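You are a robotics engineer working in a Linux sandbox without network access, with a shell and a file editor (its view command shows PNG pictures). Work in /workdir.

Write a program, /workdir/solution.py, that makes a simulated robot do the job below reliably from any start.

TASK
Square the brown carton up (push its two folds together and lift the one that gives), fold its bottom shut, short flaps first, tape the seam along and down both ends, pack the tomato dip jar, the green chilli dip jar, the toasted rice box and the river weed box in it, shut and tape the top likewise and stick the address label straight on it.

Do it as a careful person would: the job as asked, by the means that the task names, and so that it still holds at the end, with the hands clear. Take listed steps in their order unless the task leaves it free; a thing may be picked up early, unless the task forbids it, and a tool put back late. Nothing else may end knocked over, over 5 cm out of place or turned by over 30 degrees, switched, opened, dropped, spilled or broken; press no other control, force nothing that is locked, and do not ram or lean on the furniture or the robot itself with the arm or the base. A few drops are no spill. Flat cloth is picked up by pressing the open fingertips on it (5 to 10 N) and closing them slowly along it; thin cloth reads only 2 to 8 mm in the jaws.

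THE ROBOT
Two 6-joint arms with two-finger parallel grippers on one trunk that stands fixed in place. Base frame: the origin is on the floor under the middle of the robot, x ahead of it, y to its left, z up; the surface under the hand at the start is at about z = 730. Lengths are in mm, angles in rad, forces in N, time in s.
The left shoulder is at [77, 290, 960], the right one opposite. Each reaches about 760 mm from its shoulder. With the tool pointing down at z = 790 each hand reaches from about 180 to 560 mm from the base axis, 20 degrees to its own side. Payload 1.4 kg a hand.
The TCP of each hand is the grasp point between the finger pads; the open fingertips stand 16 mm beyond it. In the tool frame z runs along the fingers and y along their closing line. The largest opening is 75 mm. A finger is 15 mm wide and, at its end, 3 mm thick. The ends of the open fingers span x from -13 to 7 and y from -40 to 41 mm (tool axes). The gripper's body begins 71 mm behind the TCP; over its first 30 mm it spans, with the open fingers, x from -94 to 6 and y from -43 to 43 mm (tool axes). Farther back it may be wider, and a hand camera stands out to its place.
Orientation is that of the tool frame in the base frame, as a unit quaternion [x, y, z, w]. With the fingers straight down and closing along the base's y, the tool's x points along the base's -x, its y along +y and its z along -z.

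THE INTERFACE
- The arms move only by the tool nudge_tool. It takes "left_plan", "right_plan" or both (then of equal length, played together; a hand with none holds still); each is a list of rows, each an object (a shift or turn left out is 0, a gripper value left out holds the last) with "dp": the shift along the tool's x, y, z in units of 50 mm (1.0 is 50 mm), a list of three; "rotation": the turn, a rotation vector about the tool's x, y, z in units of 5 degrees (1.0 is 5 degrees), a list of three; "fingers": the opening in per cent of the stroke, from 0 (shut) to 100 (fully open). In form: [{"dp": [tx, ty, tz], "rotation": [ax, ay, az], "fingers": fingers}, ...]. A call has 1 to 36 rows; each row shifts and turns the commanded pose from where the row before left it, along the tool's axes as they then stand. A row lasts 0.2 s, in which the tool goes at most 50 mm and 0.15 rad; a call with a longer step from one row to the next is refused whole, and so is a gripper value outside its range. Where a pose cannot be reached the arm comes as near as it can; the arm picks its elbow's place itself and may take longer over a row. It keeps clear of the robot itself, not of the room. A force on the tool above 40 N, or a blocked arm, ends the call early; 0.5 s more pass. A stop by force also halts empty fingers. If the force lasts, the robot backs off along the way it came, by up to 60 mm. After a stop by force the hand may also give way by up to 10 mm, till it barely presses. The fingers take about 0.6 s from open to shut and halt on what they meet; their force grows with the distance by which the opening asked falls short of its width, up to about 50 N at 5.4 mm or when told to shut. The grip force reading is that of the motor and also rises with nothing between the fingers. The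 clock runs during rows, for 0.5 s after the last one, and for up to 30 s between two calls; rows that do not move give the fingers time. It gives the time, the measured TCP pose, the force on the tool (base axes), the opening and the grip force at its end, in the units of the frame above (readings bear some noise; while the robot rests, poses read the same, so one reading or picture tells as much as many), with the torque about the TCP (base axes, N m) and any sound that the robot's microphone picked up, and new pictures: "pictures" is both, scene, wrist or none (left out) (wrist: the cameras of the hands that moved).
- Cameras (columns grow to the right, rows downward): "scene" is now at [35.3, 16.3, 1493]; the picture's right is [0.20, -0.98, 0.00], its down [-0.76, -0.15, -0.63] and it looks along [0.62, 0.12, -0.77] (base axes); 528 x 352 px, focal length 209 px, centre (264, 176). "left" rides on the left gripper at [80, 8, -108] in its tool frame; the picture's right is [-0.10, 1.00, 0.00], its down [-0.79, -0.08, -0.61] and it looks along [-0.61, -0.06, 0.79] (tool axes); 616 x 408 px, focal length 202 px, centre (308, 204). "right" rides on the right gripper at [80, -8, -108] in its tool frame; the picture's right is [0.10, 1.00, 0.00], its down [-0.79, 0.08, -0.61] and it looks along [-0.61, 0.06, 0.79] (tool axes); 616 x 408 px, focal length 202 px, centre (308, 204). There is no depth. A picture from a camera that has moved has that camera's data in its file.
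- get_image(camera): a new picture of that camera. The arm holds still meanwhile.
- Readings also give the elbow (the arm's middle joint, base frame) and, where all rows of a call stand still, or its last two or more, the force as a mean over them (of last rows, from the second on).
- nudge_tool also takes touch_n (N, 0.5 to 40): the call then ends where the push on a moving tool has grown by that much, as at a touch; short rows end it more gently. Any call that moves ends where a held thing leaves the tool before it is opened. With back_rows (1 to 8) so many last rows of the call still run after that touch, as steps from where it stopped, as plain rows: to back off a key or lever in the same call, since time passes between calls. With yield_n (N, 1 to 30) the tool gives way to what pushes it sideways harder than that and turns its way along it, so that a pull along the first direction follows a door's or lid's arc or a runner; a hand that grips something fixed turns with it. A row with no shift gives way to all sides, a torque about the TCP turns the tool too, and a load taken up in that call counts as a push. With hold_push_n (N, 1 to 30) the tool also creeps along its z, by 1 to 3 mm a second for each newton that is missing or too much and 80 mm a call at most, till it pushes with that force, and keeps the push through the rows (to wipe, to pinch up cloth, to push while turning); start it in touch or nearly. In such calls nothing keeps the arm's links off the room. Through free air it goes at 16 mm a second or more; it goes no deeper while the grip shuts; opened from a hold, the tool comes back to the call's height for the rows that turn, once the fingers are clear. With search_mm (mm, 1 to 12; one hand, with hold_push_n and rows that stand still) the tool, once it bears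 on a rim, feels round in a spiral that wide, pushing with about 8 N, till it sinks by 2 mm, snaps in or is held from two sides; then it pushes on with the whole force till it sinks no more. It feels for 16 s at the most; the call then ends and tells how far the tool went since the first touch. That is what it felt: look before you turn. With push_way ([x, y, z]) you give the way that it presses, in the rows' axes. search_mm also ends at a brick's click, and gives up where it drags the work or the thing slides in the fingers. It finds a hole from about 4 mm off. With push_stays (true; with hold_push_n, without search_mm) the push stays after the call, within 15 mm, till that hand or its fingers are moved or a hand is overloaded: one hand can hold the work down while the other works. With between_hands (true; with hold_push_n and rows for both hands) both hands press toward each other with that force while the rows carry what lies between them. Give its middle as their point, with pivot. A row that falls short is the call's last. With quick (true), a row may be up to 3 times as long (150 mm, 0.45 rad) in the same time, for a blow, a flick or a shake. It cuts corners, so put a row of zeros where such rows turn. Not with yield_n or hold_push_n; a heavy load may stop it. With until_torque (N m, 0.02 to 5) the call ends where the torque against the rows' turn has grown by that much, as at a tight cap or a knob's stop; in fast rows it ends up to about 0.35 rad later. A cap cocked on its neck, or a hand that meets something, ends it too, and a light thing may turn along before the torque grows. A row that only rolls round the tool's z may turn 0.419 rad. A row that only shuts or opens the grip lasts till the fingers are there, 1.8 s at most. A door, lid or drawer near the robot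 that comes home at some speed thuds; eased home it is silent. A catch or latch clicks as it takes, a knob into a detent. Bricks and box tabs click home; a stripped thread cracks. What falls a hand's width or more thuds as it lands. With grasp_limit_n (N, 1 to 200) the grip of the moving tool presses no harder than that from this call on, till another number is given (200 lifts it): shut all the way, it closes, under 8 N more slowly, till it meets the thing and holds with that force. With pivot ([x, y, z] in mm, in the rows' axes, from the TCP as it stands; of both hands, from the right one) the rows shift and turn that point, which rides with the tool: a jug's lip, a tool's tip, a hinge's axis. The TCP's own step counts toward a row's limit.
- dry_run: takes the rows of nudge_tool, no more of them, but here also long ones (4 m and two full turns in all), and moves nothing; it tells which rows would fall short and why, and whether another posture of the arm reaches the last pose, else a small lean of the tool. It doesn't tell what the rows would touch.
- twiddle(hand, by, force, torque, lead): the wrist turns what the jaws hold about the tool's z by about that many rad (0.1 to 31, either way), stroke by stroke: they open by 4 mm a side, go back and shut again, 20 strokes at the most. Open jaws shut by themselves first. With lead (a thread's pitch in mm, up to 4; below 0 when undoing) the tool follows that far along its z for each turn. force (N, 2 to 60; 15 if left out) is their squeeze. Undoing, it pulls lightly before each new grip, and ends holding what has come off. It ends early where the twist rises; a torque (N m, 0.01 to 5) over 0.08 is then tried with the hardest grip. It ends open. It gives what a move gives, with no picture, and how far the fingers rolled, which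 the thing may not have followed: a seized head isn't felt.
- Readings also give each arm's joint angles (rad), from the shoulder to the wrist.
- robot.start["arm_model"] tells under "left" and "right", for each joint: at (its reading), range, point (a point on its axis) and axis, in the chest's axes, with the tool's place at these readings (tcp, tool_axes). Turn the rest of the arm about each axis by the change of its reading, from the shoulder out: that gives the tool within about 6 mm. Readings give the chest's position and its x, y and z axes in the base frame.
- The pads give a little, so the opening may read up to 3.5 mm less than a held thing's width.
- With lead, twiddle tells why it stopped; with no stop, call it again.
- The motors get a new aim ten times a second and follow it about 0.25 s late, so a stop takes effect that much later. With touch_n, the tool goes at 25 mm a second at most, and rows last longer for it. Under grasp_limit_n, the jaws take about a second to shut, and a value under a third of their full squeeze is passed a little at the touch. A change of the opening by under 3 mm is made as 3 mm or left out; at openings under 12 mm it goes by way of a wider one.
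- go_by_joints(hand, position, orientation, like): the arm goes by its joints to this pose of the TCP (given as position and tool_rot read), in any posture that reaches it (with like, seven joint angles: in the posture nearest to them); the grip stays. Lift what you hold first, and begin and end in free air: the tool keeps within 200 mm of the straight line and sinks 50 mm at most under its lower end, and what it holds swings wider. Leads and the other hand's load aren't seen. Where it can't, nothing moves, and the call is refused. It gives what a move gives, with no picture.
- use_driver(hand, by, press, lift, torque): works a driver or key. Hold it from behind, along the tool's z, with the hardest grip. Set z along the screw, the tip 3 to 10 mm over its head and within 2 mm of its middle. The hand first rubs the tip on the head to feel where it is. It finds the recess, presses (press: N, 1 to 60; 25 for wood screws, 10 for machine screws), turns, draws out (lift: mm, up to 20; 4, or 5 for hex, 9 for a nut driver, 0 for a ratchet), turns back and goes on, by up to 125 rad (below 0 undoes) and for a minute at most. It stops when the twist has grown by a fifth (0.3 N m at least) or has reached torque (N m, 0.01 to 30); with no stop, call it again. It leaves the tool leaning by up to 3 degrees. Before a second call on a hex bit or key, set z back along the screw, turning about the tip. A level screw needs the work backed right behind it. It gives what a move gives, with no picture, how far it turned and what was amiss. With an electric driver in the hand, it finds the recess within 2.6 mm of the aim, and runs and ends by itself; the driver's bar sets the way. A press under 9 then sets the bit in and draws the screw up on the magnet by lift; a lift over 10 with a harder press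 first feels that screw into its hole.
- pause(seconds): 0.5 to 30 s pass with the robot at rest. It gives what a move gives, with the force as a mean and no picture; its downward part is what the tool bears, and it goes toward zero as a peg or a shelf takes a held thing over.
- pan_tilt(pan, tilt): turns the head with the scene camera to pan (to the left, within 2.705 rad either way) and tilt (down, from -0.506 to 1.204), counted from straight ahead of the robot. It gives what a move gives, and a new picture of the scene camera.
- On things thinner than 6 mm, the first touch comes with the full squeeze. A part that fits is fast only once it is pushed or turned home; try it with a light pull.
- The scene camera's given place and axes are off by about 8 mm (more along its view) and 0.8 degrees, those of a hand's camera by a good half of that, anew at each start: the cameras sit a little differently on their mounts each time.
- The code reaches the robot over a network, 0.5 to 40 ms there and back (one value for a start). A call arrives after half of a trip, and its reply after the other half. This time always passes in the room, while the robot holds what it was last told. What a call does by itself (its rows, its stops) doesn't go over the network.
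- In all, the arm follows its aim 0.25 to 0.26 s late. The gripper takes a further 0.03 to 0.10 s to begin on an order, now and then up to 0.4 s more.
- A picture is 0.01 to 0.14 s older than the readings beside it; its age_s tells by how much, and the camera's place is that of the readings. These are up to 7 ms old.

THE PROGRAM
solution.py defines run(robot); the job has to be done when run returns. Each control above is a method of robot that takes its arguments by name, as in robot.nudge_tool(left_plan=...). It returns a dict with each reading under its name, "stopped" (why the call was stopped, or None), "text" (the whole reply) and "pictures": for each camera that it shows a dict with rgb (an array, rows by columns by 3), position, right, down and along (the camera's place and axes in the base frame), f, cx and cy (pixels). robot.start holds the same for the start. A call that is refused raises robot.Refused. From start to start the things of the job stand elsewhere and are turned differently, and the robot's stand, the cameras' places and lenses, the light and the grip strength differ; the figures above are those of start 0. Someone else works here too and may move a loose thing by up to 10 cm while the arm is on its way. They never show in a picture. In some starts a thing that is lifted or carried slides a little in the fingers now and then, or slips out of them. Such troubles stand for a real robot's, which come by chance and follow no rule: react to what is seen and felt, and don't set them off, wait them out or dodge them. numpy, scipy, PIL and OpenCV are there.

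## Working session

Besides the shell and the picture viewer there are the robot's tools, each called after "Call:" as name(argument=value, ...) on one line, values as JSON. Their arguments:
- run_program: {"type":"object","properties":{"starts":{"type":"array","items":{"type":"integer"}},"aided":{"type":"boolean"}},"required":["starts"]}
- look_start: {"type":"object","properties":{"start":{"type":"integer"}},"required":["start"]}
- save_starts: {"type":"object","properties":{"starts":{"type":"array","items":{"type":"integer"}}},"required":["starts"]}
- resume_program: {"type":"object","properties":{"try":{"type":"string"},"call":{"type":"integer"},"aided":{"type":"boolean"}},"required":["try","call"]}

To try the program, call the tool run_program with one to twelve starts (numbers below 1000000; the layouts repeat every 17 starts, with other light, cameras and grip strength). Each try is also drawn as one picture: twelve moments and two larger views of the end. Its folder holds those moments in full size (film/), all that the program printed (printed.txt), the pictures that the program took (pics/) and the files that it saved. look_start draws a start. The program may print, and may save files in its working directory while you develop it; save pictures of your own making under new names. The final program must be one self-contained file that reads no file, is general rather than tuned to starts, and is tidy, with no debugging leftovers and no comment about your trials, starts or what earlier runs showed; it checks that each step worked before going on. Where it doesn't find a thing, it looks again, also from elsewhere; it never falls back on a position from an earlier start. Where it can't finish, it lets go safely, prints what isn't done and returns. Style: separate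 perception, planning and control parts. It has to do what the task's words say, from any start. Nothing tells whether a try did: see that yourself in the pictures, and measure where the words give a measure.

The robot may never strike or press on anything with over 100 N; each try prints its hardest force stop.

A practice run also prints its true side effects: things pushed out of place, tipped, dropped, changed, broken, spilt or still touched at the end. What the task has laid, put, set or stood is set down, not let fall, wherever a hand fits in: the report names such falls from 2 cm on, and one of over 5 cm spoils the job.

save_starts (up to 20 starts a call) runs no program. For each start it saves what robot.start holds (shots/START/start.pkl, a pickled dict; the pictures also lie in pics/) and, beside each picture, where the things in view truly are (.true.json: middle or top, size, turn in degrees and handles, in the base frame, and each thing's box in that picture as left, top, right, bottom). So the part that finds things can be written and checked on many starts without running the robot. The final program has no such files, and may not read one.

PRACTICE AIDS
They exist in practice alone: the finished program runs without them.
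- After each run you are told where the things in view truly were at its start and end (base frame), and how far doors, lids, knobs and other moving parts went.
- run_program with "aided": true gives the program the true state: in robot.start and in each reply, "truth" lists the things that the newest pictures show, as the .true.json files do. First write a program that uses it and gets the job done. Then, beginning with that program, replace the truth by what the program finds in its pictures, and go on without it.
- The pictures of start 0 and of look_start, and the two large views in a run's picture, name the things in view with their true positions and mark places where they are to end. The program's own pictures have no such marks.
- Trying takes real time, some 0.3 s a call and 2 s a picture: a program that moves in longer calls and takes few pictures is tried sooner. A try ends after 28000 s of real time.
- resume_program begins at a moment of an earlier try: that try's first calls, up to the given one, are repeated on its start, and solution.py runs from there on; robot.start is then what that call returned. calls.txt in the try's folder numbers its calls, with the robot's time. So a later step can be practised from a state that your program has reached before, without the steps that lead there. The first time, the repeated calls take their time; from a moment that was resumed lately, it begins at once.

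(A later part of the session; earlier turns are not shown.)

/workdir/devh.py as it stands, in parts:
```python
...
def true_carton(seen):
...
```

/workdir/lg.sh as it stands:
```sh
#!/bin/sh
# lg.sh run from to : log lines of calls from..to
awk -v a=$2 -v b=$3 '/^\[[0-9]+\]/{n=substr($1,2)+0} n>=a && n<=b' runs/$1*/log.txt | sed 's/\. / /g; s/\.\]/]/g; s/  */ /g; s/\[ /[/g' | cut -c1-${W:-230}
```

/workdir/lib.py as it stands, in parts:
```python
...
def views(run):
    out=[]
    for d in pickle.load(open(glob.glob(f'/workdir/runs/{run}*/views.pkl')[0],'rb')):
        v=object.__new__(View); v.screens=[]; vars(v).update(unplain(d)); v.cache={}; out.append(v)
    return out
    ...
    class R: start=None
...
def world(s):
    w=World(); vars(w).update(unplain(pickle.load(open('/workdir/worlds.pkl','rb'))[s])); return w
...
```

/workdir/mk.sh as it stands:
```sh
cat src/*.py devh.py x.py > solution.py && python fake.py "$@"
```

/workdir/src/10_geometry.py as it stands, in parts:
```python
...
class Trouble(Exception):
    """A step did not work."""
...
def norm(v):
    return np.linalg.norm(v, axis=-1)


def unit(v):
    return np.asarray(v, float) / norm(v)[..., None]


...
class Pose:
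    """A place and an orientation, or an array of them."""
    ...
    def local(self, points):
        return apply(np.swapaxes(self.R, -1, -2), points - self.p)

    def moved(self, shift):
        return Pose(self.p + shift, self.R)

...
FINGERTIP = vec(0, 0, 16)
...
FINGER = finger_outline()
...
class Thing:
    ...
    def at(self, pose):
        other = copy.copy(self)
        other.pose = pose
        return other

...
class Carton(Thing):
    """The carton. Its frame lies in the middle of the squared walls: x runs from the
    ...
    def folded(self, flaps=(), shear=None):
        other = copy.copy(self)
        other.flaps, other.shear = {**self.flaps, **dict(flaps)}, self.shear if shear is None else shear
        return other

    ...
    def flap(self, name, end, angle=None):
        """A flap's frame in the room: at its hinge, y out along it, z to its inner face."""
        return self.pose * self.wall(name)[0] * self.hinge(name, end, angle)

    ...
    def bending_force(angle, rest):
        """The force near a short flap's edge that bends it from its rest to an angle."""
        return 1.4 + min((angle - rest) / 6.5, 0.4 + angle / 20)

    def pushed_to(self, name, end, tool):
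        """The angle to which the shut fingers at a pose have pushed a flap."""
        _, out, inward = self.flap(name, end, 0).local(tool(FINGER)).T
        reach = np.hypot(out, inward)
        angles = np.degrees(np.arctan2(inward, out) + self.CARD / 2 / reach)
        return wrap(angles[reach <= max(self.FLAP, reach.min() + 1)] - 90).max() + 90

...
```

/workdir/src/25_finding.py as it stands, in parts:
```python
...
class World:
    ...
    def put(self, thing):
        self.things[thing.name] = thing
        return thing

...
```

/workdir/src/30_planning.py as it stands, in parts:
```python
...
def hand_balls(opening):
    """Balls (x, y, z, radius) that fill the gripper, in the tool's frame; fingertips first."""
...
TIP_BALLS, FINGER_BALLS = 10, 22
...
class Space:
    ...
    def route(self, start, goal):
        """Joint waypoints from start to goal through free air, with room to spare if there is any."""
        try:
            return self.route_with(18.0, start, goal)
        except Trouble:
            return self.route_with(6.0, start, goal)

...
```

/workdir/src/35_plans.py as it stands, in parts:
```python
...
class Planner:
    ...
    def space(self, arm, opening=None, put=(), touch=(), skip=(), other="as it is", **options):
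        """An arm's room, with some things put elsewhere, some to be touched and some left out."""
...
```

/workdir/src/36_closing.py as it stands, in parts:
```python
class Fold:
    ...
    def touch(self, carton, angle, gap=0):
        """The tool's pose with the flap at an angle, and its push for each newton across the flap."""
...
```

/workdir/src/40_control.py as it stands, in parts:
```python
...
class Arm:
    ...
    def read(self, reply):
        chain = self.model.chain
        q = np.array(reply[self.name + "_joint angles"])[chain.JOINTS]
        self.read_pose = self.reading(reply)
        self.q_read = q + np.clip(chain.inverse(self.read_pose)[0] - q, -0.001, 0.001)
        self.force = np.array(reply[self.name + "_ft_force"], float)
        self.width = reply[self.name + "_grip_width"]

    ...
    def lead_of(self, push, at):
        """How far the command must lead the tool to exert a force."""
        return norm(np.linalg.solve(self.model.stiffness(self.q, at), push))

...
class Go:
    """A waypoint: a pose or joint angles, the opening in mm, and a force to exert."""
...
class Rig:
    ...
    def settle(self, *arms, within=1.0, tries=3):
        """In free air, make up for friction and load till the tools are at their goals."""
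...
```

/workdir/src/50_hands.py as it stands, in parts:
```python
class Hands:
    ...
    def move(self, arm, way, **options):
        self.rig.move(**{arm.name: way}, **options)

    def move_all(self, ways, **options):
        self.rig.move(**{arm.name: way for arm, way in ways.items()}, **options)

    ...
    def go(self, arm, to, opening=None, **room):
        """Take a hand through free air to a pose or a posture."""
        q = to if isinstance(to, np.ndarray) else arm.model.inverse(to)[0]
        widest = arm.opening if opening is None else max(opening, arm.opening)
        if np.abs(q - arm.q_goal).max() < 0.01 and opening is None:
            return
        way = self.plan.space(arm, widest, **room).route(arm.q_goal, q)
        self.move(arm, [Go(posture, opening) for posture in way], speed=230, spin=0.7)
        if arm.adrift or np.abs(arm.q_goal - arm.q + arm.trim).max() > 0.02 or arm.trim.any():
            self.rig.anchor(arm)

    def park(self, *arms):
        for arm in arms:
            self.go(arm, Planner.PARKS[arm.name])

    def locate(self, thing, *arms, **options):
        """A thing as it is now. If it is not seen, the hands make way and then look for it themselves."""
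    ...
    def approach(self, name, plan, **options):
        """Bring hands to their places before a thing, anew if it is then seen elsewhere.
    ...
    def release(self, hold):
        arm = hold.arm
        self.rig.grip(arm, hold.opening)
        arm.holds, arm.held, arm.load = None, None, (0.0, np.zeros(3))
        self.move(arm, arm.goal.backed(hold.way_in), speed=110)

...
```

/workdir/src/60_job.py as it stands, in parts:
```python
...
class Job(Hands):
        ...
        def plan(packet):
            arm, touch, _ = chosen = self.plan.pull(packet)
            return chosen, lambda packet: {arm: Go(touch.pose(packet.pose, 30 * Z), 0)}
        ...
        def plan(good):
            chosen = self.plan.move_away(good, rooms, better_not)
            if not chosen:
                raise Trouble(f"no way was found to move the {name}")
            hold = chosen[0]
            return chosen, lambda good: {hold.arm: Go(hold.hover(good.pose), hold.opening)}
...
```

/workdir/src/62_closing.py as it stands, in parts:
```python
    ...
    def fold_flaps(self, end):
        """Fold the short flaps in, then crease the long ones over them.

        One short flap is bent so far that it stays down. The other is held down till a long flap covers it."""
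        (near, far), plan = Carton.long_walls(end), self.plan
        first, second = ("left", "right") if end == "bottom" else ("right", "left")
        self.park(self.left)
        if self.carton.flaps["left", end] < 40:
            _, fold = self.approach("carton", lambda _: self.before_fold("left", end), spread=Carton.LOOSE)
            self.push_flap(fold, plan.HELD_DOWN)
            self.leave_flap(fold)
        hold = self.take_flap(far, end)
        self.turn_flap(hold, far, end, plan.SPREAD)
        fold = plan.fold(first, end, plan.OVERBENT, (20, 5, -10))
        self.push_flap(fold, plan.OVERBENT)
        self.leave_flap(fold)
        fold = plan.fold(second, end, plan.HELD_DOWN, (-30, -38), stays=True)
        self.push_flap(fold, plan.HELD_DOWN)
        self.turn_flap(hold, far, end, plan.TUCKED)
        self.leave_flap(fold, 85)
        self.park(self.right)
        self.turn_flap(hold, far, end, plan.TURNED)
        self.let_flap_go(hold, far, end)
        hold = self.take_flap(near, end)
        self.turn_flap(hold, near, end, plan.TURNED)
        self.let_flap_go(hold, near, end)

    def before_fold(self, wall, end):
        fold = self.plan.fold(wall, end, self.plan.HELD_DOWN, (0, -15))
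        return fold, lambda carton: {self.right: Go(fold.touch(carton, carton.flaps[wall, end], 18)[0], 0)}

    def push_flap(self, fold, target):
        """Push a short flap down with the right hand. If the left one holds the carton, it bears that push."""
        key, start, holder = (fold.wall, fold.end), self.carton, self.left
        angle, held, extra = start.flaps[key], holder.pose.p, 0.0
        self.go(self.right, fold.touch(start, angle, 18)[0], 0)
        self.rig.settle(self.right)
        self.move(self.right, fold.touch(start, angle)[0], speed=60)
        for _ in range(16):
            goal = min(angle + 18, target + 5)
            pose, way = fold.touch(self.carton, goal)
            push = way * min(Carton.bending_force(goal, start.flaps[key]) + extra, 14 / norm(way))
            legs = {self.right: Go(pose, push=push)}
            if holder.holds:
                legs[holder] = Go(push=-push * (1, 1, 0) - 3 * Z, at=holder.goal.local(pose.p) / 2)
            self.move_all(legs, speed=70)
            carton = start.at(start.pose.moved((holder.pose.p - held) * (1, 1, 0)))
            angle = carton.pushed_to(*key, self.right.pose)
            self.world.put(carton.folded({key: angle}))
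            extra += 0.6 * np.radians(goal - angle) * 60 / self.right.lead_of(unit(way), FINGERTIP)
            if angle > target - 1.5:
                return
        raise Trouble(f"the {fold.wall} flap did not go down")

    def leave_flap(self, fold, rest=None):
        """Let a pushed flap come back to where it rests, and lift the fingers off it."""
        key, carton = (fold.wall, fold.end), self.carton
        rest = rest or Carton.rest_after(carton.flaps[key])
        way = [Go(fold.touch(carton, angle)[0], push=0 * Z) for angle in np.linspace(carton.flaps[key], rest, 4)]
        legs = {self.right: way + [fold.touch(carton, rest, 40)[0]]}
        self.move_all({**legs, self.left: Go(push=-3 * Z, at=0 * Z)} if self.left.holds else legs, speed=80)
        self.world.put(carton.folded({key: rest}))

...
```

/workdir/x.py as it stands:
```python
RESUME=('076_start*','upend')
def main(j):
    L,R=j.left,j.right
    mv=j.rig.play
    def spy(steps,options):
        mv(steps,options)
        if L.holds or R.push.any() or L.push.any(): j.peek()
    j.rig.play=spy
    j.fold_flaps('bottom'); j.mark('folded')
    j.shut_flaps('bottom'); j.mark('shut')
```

View /workdir/runs/080_start5/film.png

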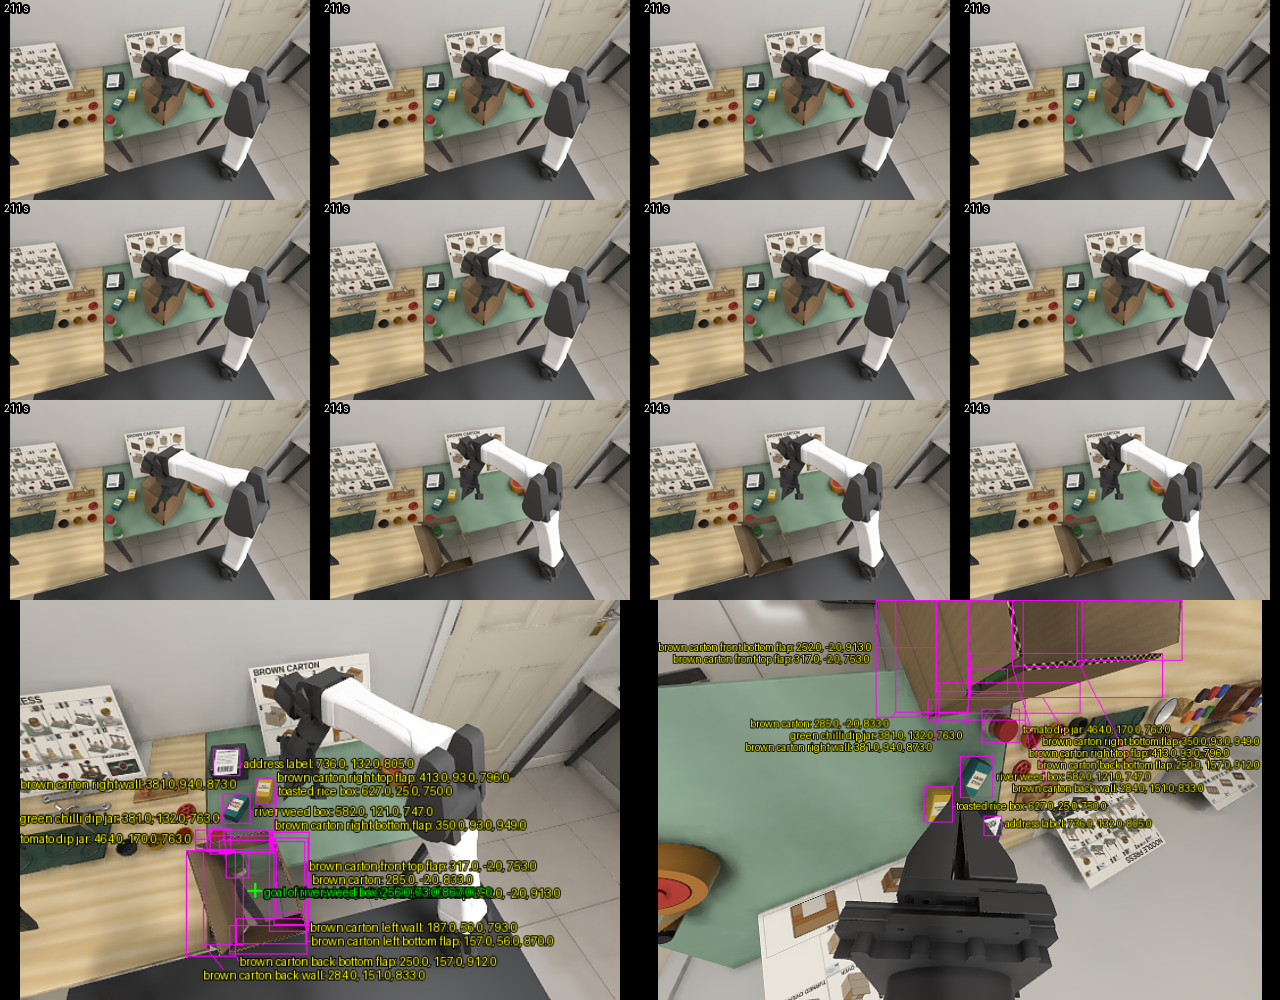

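```bash
cd /workdir && python - <<'E'
s=open('src/50_hands.py').read()
s=s.replace('''        way = self.plan.space(arm, widest, **room).route(arm.q_goal, q)
''','''        space = self.plan.space(arm, widest, **room)
        if arm.held is None:
            space.held = np.vstack([hand_balls(part * widest)[:FINGER_BALLS] for part in (0, 0.5)])
        way = space.route(arm.q_goal, q)
''')
open('src/50_hands.py','w').write(s)
E
./mk.sh 5; grep -n -B3 -A12 'def stand' src/60_job.py | head -5; sed -n '/def upend/,$p' src/60_job.py; W=200 ./lg.sh 076 180 191
```

```text
5 2s ok calls 286
201-                        * hold.pose for part in np.linspace(0, 1, 7)[1:]])
202-        self.stand(carton.at(goal).folded({(wall, end): 0}), wall, end, hold)
203-
204:    def stand(self, carton, wall, end, hold):
205-        """Lower the carton, held by a flap, to where it is to stand, and let it go."""
    def upend(self, end):
        """Take the lying carton by its upper long flap and stand it with that end up."""
        def entry(carton, wall, hold, bend):
            return Pose((carton.flap(wall, end) * hold.pose).p, (carton.flap(wall, end, bend) * hold.pose).R)

        def plan(carton):
            wall, hold, bend, _ = chosen = self.plan.upend(end, self.place)
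            return chosen, lambda carton: {hold.arm: Go(entry(carton, wall, hold, bend).backed(hold.way_in), hold.opening)}

        carton, (wall, hold, bend, goal) = self.approach("carton", plan, spread=Carton.LOOSE)
        arm = hold.arm
        self.move(arm, entry(carton, wall, hold, bend), speed=80)
        self.move(arm, Go((carton.flap(wall, end, bend) * hold.pose).moved(8 * Z), 30), speed=60)
        self.grip_card(hold)
        self.move(arm, [carton.at(Planner.upending(carton, goal, part)).flap(wall, end, bend * max(0, 1 - 3 * part))
                        * hold.pose for part in np.linspace(0, 1, 7)[1:]])
        self.stand(carton.at(goal).folded({(wall, end): 0}), wall, end, hold)

    def stand(self, carton, wall, end, hold):
        """Lower the carton, held by a flap, to where it is to stand, and let it go."""
        self.world.put(carton)
        self.move(hold.arm, carton.flap(wall, end) * hold.pose, speed=50)
        self.rig.settle(hold.arm, within=2.5, tries=2)
        self.release(Hold(hold.arm, hold.pose, 30, 60))
        self.locate(carton, hold.arm, spread=Carton.LOOSE)

    def bring_to_place(self, end):
        """Carry the standing carton by a flap to the work place, unless it is there."""
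        goal = self.carton.standing(self.place, end)

        def plan(carton):
            wall, hold = chosen = self.plan.shift(end, goal)
            return chosen, lambda carton: {hold.arm: Go(hold.hover(carton.flap(wall, end)), hold.opening)}

        self.clear([*self.plan.work_room(self.place), Planner.FAR_ROOM])
        for _ in range(3):
            length, angle = self.carton.pose.gap(goal)
            if length < 14 and angle < 0.1:
                return
            carton, (wall, hold) = self.approach("carton", plan, spread=Carton.LOOSE)
            self.move(hold.arm, carton.flap(wall, end) * hold.pose, speed=80)
            self.grip_card(hold)
            self.move(hold.arm, [(carton.at(carton.pose.towards(goal, part)).flap(wall, end) * hold.pose).moved(22 * Z)
                                 for part in np.linspace(0, 1, 4)], speed=100)
            self.stand(carton.at(goal), wall, end, hold)
        raise Trouble("the carton could not be brought to the work place")
[180] R [420 -102 988] lag[-1 0 -1] w40.0
[181] R [419 -101 988] lag[0 0 -1] w40.0
[182] R [445 -122 948] lag[1 -1 -3] w40.0
[183] R [445 -122 947] lag[1 -1 -3] w2.6
[184] R [434 -214 960] lag[3 -1 4] w2.6
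[185] R [437 -214 948] lag[-0 -1 -5] w2.6
[186] R [438 -214 948] lag[-1 -1 -6] w2.6
[187] R [437 -215 948] lag[-0 -0 -6] w2.6
[188] R [435 -215 940] lag[1 0 2] w29.6
[189] R [413 -184 978] lag[1 1 10] w29.6
[191] find ['right'] carton [489 -158 855] yaw -51 Y[-1 0 -100] sh 85 Ft=3 Rt=-3 Bb=-8 | moved [-1 2 1] | TRUE carton [496 -159 854] yaw -51 Y[0 0 -100] sh 85 Bb=-8
[191] == upend
```

```bash
cd /workdir && python - <<'E'
s=open('src/50_hands.py').read()
s=s.replace('''        arm.holds, arm.held, arm.load = None, None, (0.0, np.zeros(3))
''','''        arm.holds, arm.held, arm.load, arm.trim = None, None, (0.0, np.zeros(3)), np.zeros(6)
''')
open('src/50_hands.py','w').write(s)
s=open('x.py').read()
s=s.replace("    j.fold_flaps","    R.trim=np.zeros(6); j.move(R,Go())\n    j.fold_flaps")
open('x.py','w').write(s)
E
./mk.sh 5
```

```text
5 2s ok calls 286
```

Call:
resume_program(try="076_start5", call=191, aided=true)

```text
start 5: the program ran to its end; ended at 237 s after 46 calls; force stops 0; side effects: carton left bottom is still touched; picture: runs/081_start5/film.png
truly, at the start (base frame, mm): brown carton middle [442.0, -131.0, 732.0], turned -83.0 degrees; tomato dip jar middle [474.0, 133.0, 763.0], turned -75.0 degrees; brown carton inside top [400.0, -136.0, 808.0], turned -83.0 degrees; green chilli dip jar middle [381.0, 132.0, 763.0], turned -157.0 degrees; toasted rice box middle [627.0, 25.0, 750.0], turned 73.0 degrees; river weed box middle [582.0, 121.0, 747.0], turned -123.0 degrees; address label middle [736.0, 132.0, 805.0], turned -97.0 degrees; brown carton left bottom flap middle [356.0, -112.0, 738.0], turned to 0.0 degrees (shut 90.0, open 0.0); brown carton front bottom flap middle [356.0, -142.0, 732.0],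 turned to 0.0 degrees (shut 90.0, open 0.0); brown carton left wall middle [438.0, -101.0, 738.0], turned to 2.0 degrees (shut 90.0, open 0.0); brown carton back bottom flap middle [376.0, -291.0, 741.0], turned to 0.0 degrees (shut 90.0, open 0.0); black die middle [516.0, 440.0, 742.0], turned -90.0 degrees; brass die middle [516.0, 360.0, 742.0], turned -90.0 degrees; brown carton back wall middle [461.0, -280.0, 741.0], turned to 178.0 degrees (shut 90.0, open 0.0); brown carton left top flap middle [520.0, -91.0, 738.0], turned to 0.0 degrees (shut 90.0, open 0.0); brown carton front top flap middle [528.0, -120.0, 732.0], turned to 0.0 degrees (shut 90.0, open 0.0)
truly, at the end (base frame, mm): brown carton middle [458.0, -237.0, 854.0], turned -53.0 degrees; tomato dip jar middle [464.0, 170.0, 763.0], turned -75.0 degrees; brown carton inside top [519.0, -191.0, 896.0], turned -53.0 degrees; green chilli dip jar middle [381.0, 132.0, 763.0], turned -157.0 degrees; toasted rice box middle [627.0, 25.0, 750.0], turned 73.0 degrees; river weed box middle [582.0, 121.0, 747.0], turned -123.0 degrees; address label middle [736.0, 132.0, 805.0], turned -97.0 degrees; brown carton left bottom flap middle [476.0, -138.0, 915.0], turned to 63.5 degrees (shut 90.0, open 0.0); brown carton left wall middle [457.0, -110.0, 854.0], turned to 86.1 degrees (shut 90.0, open 0.0); brown carton front bottom flap middle [456.0, -238.0, 940.0], turned to -2.4 degrees (shut 90.0, open 0.0); brown carton back bottom flap middle [590.0, -149.0, 940.0], turned to -7.9 degrees (shut 90.0, open 0.0); brown carton left top flap middle [457.0, -110.0, 771.0], turned to 0.0 degrees (shut 90.0, open 0.0); brown carton back wall middle [586.0, -153.0, 854.0], turned to 93.9 degrees (shut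 90.0, open 0.0); brown carton front top flap middle [458.0, -237.0, 768.0], turned to -0.0 degrees (shut 90.0, open 0.0); brown carton back top flap middle [586.0, -153.0, 768.0], turned to 0.4 degrees (shut 90.0, open 0.0); brown carton right bottom flap middle [586.0, -280.0, 936.0], turned to -0.0 degrees (shut 90.0, open 0.0)
truly, parts that move: brown carton left bottom flap turns from 90 (shut) to 0 (open) degrees: 0 at the start, 0 to 63.5 on the way, 63.5 at the end; brown carton front bottom flap turns from 90 (shut) to 0 (open) degrees: 0 at the start, -2.8 to 0 on the way, -2.4 at the end; brown carton left wall turns from 90 (shut) to 0 (open) degrees: 2 at the start, 2 to 86.1 on the way, 86.1 at the end; brown carton back bottom flap turns from 90 (shut) to 0 (open) degrees: 0 at the start, -7.9 to 0 on the way, -7.9 at the end; brown carton back wall turns from 90 (shut) to 0 (open) degrees: 178 at the start, 93.9 to 178 on the way, 93.9 at the end; brown carton left top flap turns from 90 (shut) to 0 (open) degrees: 0 at the start, 0 to 0 on the way, 0 at the end; brown carton front top flap turns from 90 (shut) to 0 (open) degrees: 0 at the start, -0.4 to 0 on the way, -0 at the end; brown carton right bottom flap turns from 90 (shut) to 0 (open) degrees: -0 at the start, -0 to -0 on the way, -0 at the end
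[237] !! Trouble('the left flap did not go down') fold_flaps:2341 push_flap:2384
calls 237
```

```bash
cd /workdir && W=170 ./lg.sh 081 192 222
```

```text
[192] R [413 -185 988] lag[0 1 0] w29.6
[192] plan fold 0.4s Fold(left 0.0 z[-7 43 -90] x[-97 17 16])
[193] R [398 -38 975] lag[-1 -0 -2] w0.0
[195] find ['right'] carton [491 -159 854] yaw -51 Y[-1 0 -100] sh 85 Bb=-9 | moved [2 -1 -1] | TRUE carton [496 -159 854] yaw -51 Y[0 0 -100] sh 85 Bb=-8
[196] R [399 -39 973] lag[-0 1 -2] w0.0
[197] R [397 -37 972] lag[1 -1 -0] w0.0
[198] R [398 -38 971] lag[0 0 1] w0.0
[199] R [398 -38 971] lag[0 -0 1] w0.0
[200] R [398 -38 970] lag[1 0 1] w0.0
[202] R [398 -38 970] lag[0 0 1] w0.0
[203] R [398 -37 973] lag[-0 -0 -1] w0.0
[204] R [399 -37 970] lag[-1 -1 1] w0.0
[205] R [403 -44 957] lag[-0 -1 -1] w0.0
[206] R [425 -77 954] lag[-4 5 4] p[1 -1 -3] F[-1 0 1] w0.0
[207] TRUE carton [511 -177 854] yaw -52 Y[-0 0 -100] sh 85 Bb=-8 Lb=5
[208] R [440 -95 954] lag[-3 -1 -8] p[1 -1 -3] F[-3 1 4] w0.0
[209] TRUE carton [518 -187 854] yaw -52 Y[0 0 -100] sh 85 Bb=-8 Lb=12
[210] R [451 -112 946] lag[-7 5 -10] p[1 -2 -4] F[-2 1 5] w0.0
[211] TRUE carton [519 -187 854] yaw -52 Y[0 0 -100] sh 85 Bb=-8 Lb=28
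[212] R [462 -127 924] lag[-12 11 2] p[1 -2 -5] F[-1 0 4] w0.0
[213] TRUE carton [519 -188 854] yaw -52 Y[0 0 -100] sh 85 Fb=-3 Bb=-8 Lb=51
[214] R [460 -122 913] lag[-3 -4 -10] p[-0 0 -6] F[0 -0 8] w0.0
[215] TRUE carton [519 -190 854] yaw -53 Y[-0 0 -100] sh 86 Bb=-8 Lb=59
[216] R [455 -116 908] lag[1 -10 -15] p[-1 1 -8] F[1 -0 10] w0.0
[217] TRUE carton [519 -190 854] yaw -53 Y[0 0 -100] sh 86 Bb=-8 Lb=62
[218] R [455 -115 909] lag[1 -11 -19] p[-1 2 -10] F[1 1 12] w0.0
[219] TRUE carton [519 -190 854] yaw -53 Y[0 0 -100] sh 86 Bb=-8 Lb=62
[220] R [453 -112 907] lag[4 -14 -17] p[-2 2 -13] F[-0 1 14] w0.0
[221] TRUE carton [519 -191 854] yaw -53 Y[0 -0 -100] sh 86 Bb=-8 Lb=63
[222] R [453 -112 908] lag[4 -14 -17] p[-2 2 -14] F[-1 0 16] w0.0
```

```bash
cd /workdir && python - <<'E'
s=open('src/62_closing.py').read()
s=s.replace('''        self.park(self.left)
        if self.carton.flaps["left", end] < 40:
            _, fold = self.approach("carton", lambda _: self.before_fold("left", end), spread=Carton.LOOSE)
            self.push_flap(fold, plan.HELD_DOWN)
            self.leave_flap(fold)
        hold =''','''        self.crease_left_flap(end)
        hold =''')
a=s.index('    def before_fold'); b=s.index('    def push_flap')
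s=s[:a]+'''    def crease_left_flap(self, end):
        """Press the left flap down, till it rests out of the way of the left hand."""
        def plan(carton):
            fold = self.plan.fold("left", end, self.plan.HELD_DOWN, (0, -15))
            return fold, lambda carton: {self.right: Go(fold.touch(carton, carton.flaps["left", end], 18)[0], 0)}

        for _ in range(4):
            if self.carton.flaps["left", end] > 42:
                return
            self.park(self.left)
            _, fold = self.approach("carton", plan, spread=Carton.LOOSE)
            self.push_flap(fold, self.plan.HELD_DOWN, False)
            self.leave_flap(fold)
            self.locate(self.carton, self.right, spread=Carton.LOOSE)
        raise Trouble("the left flap could not be folded")

'''+s[b:]
a=s.index('    def push_flap'); b=s.index('    def leave_flap')
s=s[:a]+'''    def push_flap(self, fold, target, must=True):
        """Push a short flap down with the right hand.

        If the left one holds the carton, it bears that push. If not, a weight on the flap's edge keeps the carton still."""
        key, start, holder = (fold.wall, fold.end), self.carton, self.left
        angle, held, extra, least = start.flaps[key], holder.pose.p, 0.0, 0 if holder.holds else 6
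        self.go(self.right, fold.touch(start, angle, 18)[0], 0)
        self.rig.settle(self.right)
        self.move(self.right, [fold.touch(start, angle)[0], Go(push=-least * Z)], speed=60)
        for _ in range(14):
            goal = min(angle + 18, target + 5)
            pose, way = fold.touch(self.carton, goal)
            push = unit(way) * np.clip(norm(way) * (Carton.bending_force(goal, start.flaps[key]) + extra), least, 15)
            legs = {self.right: Go(pose, push=push)}
            if holder.holds:
                legs[holder] = Go(push=-push * (1, 1, 0) - 3 * Z, at=holder.goal.local(pose.p) / 2)
            self.move_all(legs, speed=70)
            carton = start.at(start.pose.moved((holder.pose.p - held) * (1, 1, 0)))
            before, angle = angle, carton.pushed_to(*key, self.right.pose)
            self.world.put(carton.folded({key: angle}))
            extra += 0.6 * np.radians(goal - angle) * 60 / self.right.lead_of(unit(way), FINGERTIP)
            if angle > target - 1.5:
                return
            if norm(push) > 14.9 and angle < before + 1:
                break
        if must:
            raise Trouble(f"the {fold.wall} flap did not go down")

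'''+s[b:]
open('src/62_closing.py','w').write(s)
E
./mk.sh 5
```

```text
5 2s ok calls 287
```

Call:
resume_program(try="076_start5", call=191, aided=true)

```text
start 5: the program ran to its end; ended at 262 s after 64 calls; force stops 0; side effects: carton left bottom is still touched; carton back bottom is still touched; picture: runs/082_start5/film.png
truly, at the start (base frame, mm): brown carton middle [442.0, -131.0, 732.0], turned -83.0 degrees; tomato dip jar middle [474.0, 133.0, 763.0], turned -75.0 degrees; brown carton inside top [400.0, -136.0, 808.0], turned -83.0 degrees; green chilli dip jar middle [381.0, 132.0, 763.0], turned -157.0 degrees; toasted rice box middle [627.0, 25.0, 750.0], turned 73.0 degrees; river weed box middle [582.0, 121.0, 747.0], turned -123.0 degrees; address label middle [736.0, 132.0, 805.0], turned -97.0 degrees; brown carton left bottom flap middle [356.0, -112.0, 738.0], turned to 0.0 degrees (shut 90.0, open 0.0); brown carton front bottom flap middle [356.0, -142.0, 732.0], turned to 0.0 degrees (shut 90.0, open 0.0); brown carton left wall middle [438.0, -101.0, 738.0], turned to 2.0 degrees (shut 90.0, open 0.0); brown carton back bottom flap middle [376.0, -291.0, 741.0], turned to 0.0 degrees (shut 90.0, open 0.0); black die middle [516.0, 440.0, 742.0], turned -90.0 degrees; brass die middle [516.0, 360.0, 742.0], turned -90.0 degrees; brown carton back wall middle [461.0, -280.0, 741.0], turned to 178.0 degrees (shut 90.0, open 0.0); brown carton left top flap middle [520.0, -91.0, 738.0], turned to 0.0 degrees (shut 90.0, open 0.0); brown carton front top flap middle [528.0, -120.0, 732.0], turned to 0.0 degrees (shut 90.0, open 0.0)
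truly, at the end (base frame, mm): brown carton middle [464.0, -251.0, 854.0], turned -55.0 degrees; tomato dip jar middle [464.0, 170.0, 763.0], turned -75.0 degrees; brown carton inside top [527.0, -207.0, 896.0], turned -55.0 degrees; green chilli dip jar middle [381.0, 132.0, 763.0], turned -157.0 degrees; toasted rice box middle [627.0, 25.0, 750.0], turned 73.0 degrees; river weed box middle [582.0, 121.0, 747.0], turned -123.0 degrees; address label middle [736.0, 132.0, 805.0], turned -97.0 degrees; brown carton left bottom flap middle [482.0, -145.0, 870.0], turned to 137.4 degrees (shut 90.0, open 0.0); brown carton left wall middle [469.0, -123.0, 854.0], turned to 86.2 degrees (shut 90.0, open 0.0); brown carton back bottom flap middle [603.0, -167.0, 939.0], turned to -13.7 degrees (shut 90.0, open 0.0); brown carton back wall middle [595.0, -172.0, 854.0], turned to 93.8 degrees (shut 90.0, open 0.0); brown carton left top flap middle [469.0, -123.0, 772.0], turned to 0.0 degrees (shut 90.0, open 0.0); brown carton front bottom flap middle [463.0, -251.0, 940.0], turned to -1.4 degrees (shut 90.0, open 0.0); brown carton back top flap middle [595.0, -172.0, 768.0], turned to 0.5 degrees (shut 90.0, open 0.0); brown carton front top flap middle [464.0, -251.0, 768.0], turned to 0.5 degrees (shut 90.0, open 0.0); brown carton right wall middle [590.0, -299.0, 854.0], turned to 86.2 degrees (shut 90.0, open 0.0)
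truly, parts that move: brown carton left bottom flap turns from 90 (shut) to 0 (open) degrees: 0 at the start, 0 to 143.9 on the way, 137.4 at the end; brown carton front bottom flap turns from 90 (shut) to 0 (open) degrees: 0 at the start, -2.9 to 0 on the way, -1.4 at the end; brown carton left wall turns from 90 (shut) to 0 (open) degrees: 2 at the start, 2 to 97.4 on the way, 86.2 at the end; brown carton back bottom flap turns from 90 (shut) to 0 (open) degrees: 0 at the start, -14.6 to 0 on the way, -13.7 at the end; brown carton back wall turns from 90 (shut) to 0 (open) degrees: 178 at the start, 82.6 to 178 on the way, 93.8 at the end; brown carton left top flap turns from 90 (shut) to 0 (open) degrees: 0 at the start, 0 to 0 on the way, 0 at the end; brown carton front top flap turns from 90 (shut) to 0 (open) degrees: 0 at the start, -0.2 to 0.5 on the way, 0.5 at the end; brown carton right bottom flap turns from 90 (shut) to 0 (open) degrees: -0 at the start, -0 to -0 on the way, -0 at the end
[255] !! Trouble('a move ended early: stopped in row 1 (left hand): the arm was blocked (arm near the other arm); the commanded pose is now the measured one') fold_flaps:2342 push_flap:2387 move_all:1977 move:1778 spy:2602 play:2516 play:1841
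calls 255
```

```bash
cd /workdir && W=170 ./lg.sh 082 205 255 | grep -v '^ \|Trace'
```

```text
[205] TRUE carton [512 -181 854] yaw -52 Y[-0 0 -100] sh 85 Bb=-8 Lb=10
[206] R [452 -113 938] lag[-11 11 2] p[2 -2 -5] F[-3 0 5] w0.0
[207] TRUE carton [518 -187 854] yaw -53 Y[-0 0 -100] sh 85 Bb=-8 Lb=34
[208] R [462 -128 920] lag[-10 9 0] p[1 -1 -6] F[-1 0 6] w0.0
[209] TRUE carton [518 -188 854] yaw -53 Y[-0 0 -100] sh 85 Fb=-3 Bb=-8 Lb=54
[210] R [455 -119 911] lag[1 -7 -11] p[-0 0 -6] F[-1 1 5] w0.0
[211] TRUE carton [519 -189 854] yaw -53 Y[0 0 -100] sh 86 Bb=-8 Lb=60
[212] R [452 -114 907] lag[4 -12 -16] p[-1 1 -6] F[1 2 7] w0.0
[213] TRUE carton [519 -190 854] yaw -53 Y[0 0 -100] sh 86 Bb=-8 Lb=63
[214] R [452 -113 907] lag[4 -13 -17] p[-1 1 -8] F[0 0 13] w0.0
[215] TRUE carton [519 -190 854] yaw -53 Y[0 -0 -100] sh 86 Bb=-8 Lb=63
[216] R [452 -112 908] lag[4 -14 -18] p[-1 2 -11] F[0 1 14] w0.0
[217] TRUE carton [519 -190 854] yaw -53 Y[0 -0 -100] sh 86 Bb=-8 Lb=63
[218] R [451 -110 907] lag[5 -15 -17] p[-2 2 -13] F[-1 1 16] w0.0
[219] TRUE carton [519 -190 854] yaw -53 Y[0 0 -100] sh 86 Bb=-8 Lb=64
[220] R [450 -110 907] lag[5 -16 -17] p[-2 3 -15] F[-1 1 16] w0.0
[221] TRUE carton [519 -190 854] yaw -53 Y[0 0 -100] sh 86 Bb=-8 Lb=64
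[222] R [430 -85 973] lag[-0 -0 4] w0.0
[224] find ['right'] carton [514 -194 854] yaw -53 Y[-1 1 -100] sh 83 Ft=4 Rb=-6 Rt=-6 Bb=-9 Lb=47 Lt=6 | moved [23 -36 1] | TRUE carton [527 -205 854] yaw -53 Y[-0 0 -10
[224] plan flap_turn 0.0s Hold(left <[-80 55 0] x[-9 -100 0] z[100 -9 0]> 30)
[225] R [131 -566 987] lag[1 1 -2] w0.0
[226] L [519 -63 963] lag[3 -1 -2] w29.6
[228] find ['left'] carton [521 -205 853] yaw -53 Y[-1 1 -100] sh 86 Rt=-6 Bb=-9 Lb=36 | moved [7 -11 -1] | TRUE carton [527 -205 854] yaw -53 Y[-0 0 -100] sh 86 Bb=-8 Lb
[229] L [524 -67 964] lag[2 -2 -3] w29.6
[230] L [526 -68 961] lag[-1 0 0] w29.6
[231] L [560 -113 957] lag[-2 0 -1] w29.6
[232] L [560 -113 957] lag[-2 0 -2] w2.6
[233] L [567 -107 958] lag[-4 -1 -5] p[-0 -0 -3] F[-3 3 5] w2.6
[234] TRUE carton [529 -204 854] yaw -53 Y[-1 -0 -100] sh 84 Bb=-14 Lb=34
[234] plan fold 0.2s Fold(left 20.0 z[16 7 -98] x[-92 37 -12])
[235] R [481 -122 960] lag[-0 -0 -0] w0.0
[236] TRUE carton [530 -204 855] yaw -53 Y[-1 -1 -100] sh 84 Bb=-14 Lb=34
[237] R [488 -133 952] lag[1 -1 -3] w0.0
[238] TRUE carton [530 -204 855] yaw -53 Y[-1 -1 -100] sh 84 Bb=-14 Lb=34
[239] L [568 -108 959] lag[-5 -1 -6] p[-1 2 -3] F[1 0 5] w2.6 R [500 -155 931] lag[-2 7 6] p[1 -2 -3] F[-1 1 1] w0.0
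[240] TRUE carton [550 -231 854] yaw -53 Y[-0 -0 -100] sh 97 Bb=-14 Lb=45
[241] L [567 -108 959] lag[-4 -0 -6] p[-0 1 -3] F[1 -0 4] w2.6 R [507 -162 916] lag[-2 3 -5] p[0 -1 -5] F[2 1 8] w0.0
[242] TRUE carton [550 -231 854] yaw -53 Y[0 -0 -100] sh 97 Bb=-14 Lb=68
[243] L [567 -109 958] lag[-4 1 -5] p[0 -0 -3] F[-3 2 4] w2.6 R [503 -159 906] lag[1 -1 -7] p[-0 0 -6] F[-2 1 6] w0.0
[244] TRUE carton [544 -223 854] yaw -53 Y[0 -0 -100] sh 93 Bb=-14 Lb=82
[245] L [566 -110 958] lag[-3 1 -5] p[1 -2 -3] F[-1 1 4] w2.6 R [499 -155 885] lag[5 -5 5] p[-1 2 -8] F[-2 -1 6] w0.0
[246] TRUE carton [541 -220 854] yaw -53 Y[0 -0 -100] sh 92 Bb=-15 Lb=119
[247] L [566 -110 957] lag[-3 1 -3] p[3 -4 -3] F[-3 3 3] w2.6 R [499 -151 867] lag[1 -3 1] p[-3 4 -6] F[5 -4 6] w0.0
[248] TRUE carton [531 -208 854] yaw -54 Y[0 -0 -100] sh 86 Bb=-14 Lb=136
[249] L [565 -110 957] lag[-2 2 -4] p[4 -6 -3] F[-4 5 2] w2.8 R [495 -149 861] lag[-3 5 -7] p[-4 6 -4] F[5 -8 6] w0.0
[250] TRUE carton [527 -206 854] yaw -55 Y[0 -0 -100] sh 86 Bb=-14 Lb=143
[251] L [565 -110 956] lag[-2 2 -3] p[5 -7 -3] F[-7 8 3] w2.8 R [495 -149 861] lag[-5 6 -9] p[-5 7 -4] F[6 -9 7] w0.0
[252] TRUE carton [527 -206 854] yaw -55 Y[0 0 -100] sh 86 Bb=-14 Lb=143
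[253] L [564 -110 957] lag[-1 2 -3] p[5 -8 -3] F[-6 8 3] w2.8 R [495 -149 861] lag[-6 6 -9] p[-5 8 -4] F[7 -10 8] w0.0
[254] TRUE carton [526 -206 854] yaw -55 Y[0 -0 -100] sh 86 Bb=-14 Lb=144
[255] STOP stopped in row 1 (left hand): the arm was blocked (arm near the other arm); the commanded pose is now the measured one
[255] L [564 -111 956] lag[0 0 0] w2.6 R [499 -153 859] lag[0 0 0] w0.0
<run_path>.Trouble: a move ended early: stopped in row 1 (left hand): the arm was blocked (arm near the other arm); the commanded pose is now the measured one

[255] !! Trouble('a move ended early: stopped in row 1 (left hand): the arm was blocked (arm near the other arm); the commanded pose is now the measured one') fold_flaps:
```

```bash
cd /workdir && W=170 ./lg.sh 082 200 205; cat > t2.py <<'E'
from lib import *
import sys
for run,ns in (('081',(207,209,211,213,215)),('082',(205,207,209,211))):
  V=views(run)
  for v in V:
    if v.n in ns and v.truth:
        c=true_carton({t['name']:t for t in v.truth}); B=v.blockers[len(v.blockers)//2:]
        # tool pose from balls
        hb=hand_balls(0)[:,:3]; P=B[:len(hb),:3]; R=Rotation.align_vectors(P-P.mean(0),hb-hb.mean(0))[0].as_matrix(); T=Pose(P.mean(0)-R@hb.mean(0)+(5.5,0,0),R)
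        f=c.flap('left','bottom'); e=T.local(f(np.c_[np.linspace(-70,70,141),np.full(141,75),np.full(141,-1.75)])); i=np.abs(e[:,1]).argmin()
        print(run,v.n,round(c.flaps['left','bottom']),'edge in tool',e[i-6],e[i],e[i+6],'tip corners in flap',f.local(T(FINGER[[0,2]]))[:,1:].ravel())
E
python t2.py
```

```text
[200] R [398 -38 971] lag[0 -1 1] w0.0
[202] R [403 -47 954] lag[-0 2 2] p[-0 -0 -6] F[0 1 7] w0.0
[203] TRUE carton [496 -159 854] yaw -51 Y[0 -0 -100] sh 85 Bb=-8
[204] R [429 -83 951] lag[-8 10 7] p[2 -2 -5] F[-2 3 4] w0.0
[205] TRUE carton [512 -181 854] yaw -52 Y[-0 0 -100] sh 85 Bb=-8 Lb=10
081 207 5 edge in tool [-29.6  -3.8 -10.7] [-33.9   0.2  -9.5] [-38.2   4.2  -8.4] tip corners in flap [ 54.9 -39.   53.5 -25.5]
081 209 12 edge in tool [-29.8  -3.7  -9.9] [-34.2   0.2  -8.6] [-38.5   4.1  -7.4] tip corners in flap [ 51.  -36.   51.5 -22.7]
081 211 28 edge in tool [-28.6  -3.9 -10.2] [-33.    0.   -8.9] [-37.3   3.9  -7.5] tip corners in flap [ 41.8 -27.   46.4 -14.3]
081 213 51 edge in tool [-34.9  -3.7 -14.5] [-39.2   0.2 -13.4] [-43.6   4.2 -12.2] tip corners in flap [ 28.  -11.8  37.2  -2. ]
081 215 59 edge in tool [-46.2  -4.  -21.6] [-50.6  -0.1 -20.4] [-54.9   3.8 -19.2] tip corners in flap [15.9 -9.8 25.8 -0.7]
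082 205 10 edge in tool [-34.8  -4.2 -14. ] [-39.1  -0.2 -12.9] [-43.5   3.8 -11.8] tip corners in flap [ 47.3 -40.4  47.5 -27. ]
082 207 34 edge in tool [-35.2  -3.8 -14.8] [-39.6   0.1 -13.6] [-44.    4.  -12.5] tip corners in flap [ 33.1 -25.5  38.8 -13.5]
082 209 54 edge in tool [-36.4  -3.7 -15.1] [-40.7   0.2 -13.9] [-45.1   4.1 -12.8] tip corners in flap [ 26.6 -10.   36.1  -0.7]
082 211 60 edge in tool [-51.3  -4.  -24.4] [-55.7  -0.1 -23.2] [-60.1   3.9 -22.1] tip corners in flap [ 11.5 -10.2  21.2  -1.3]
```

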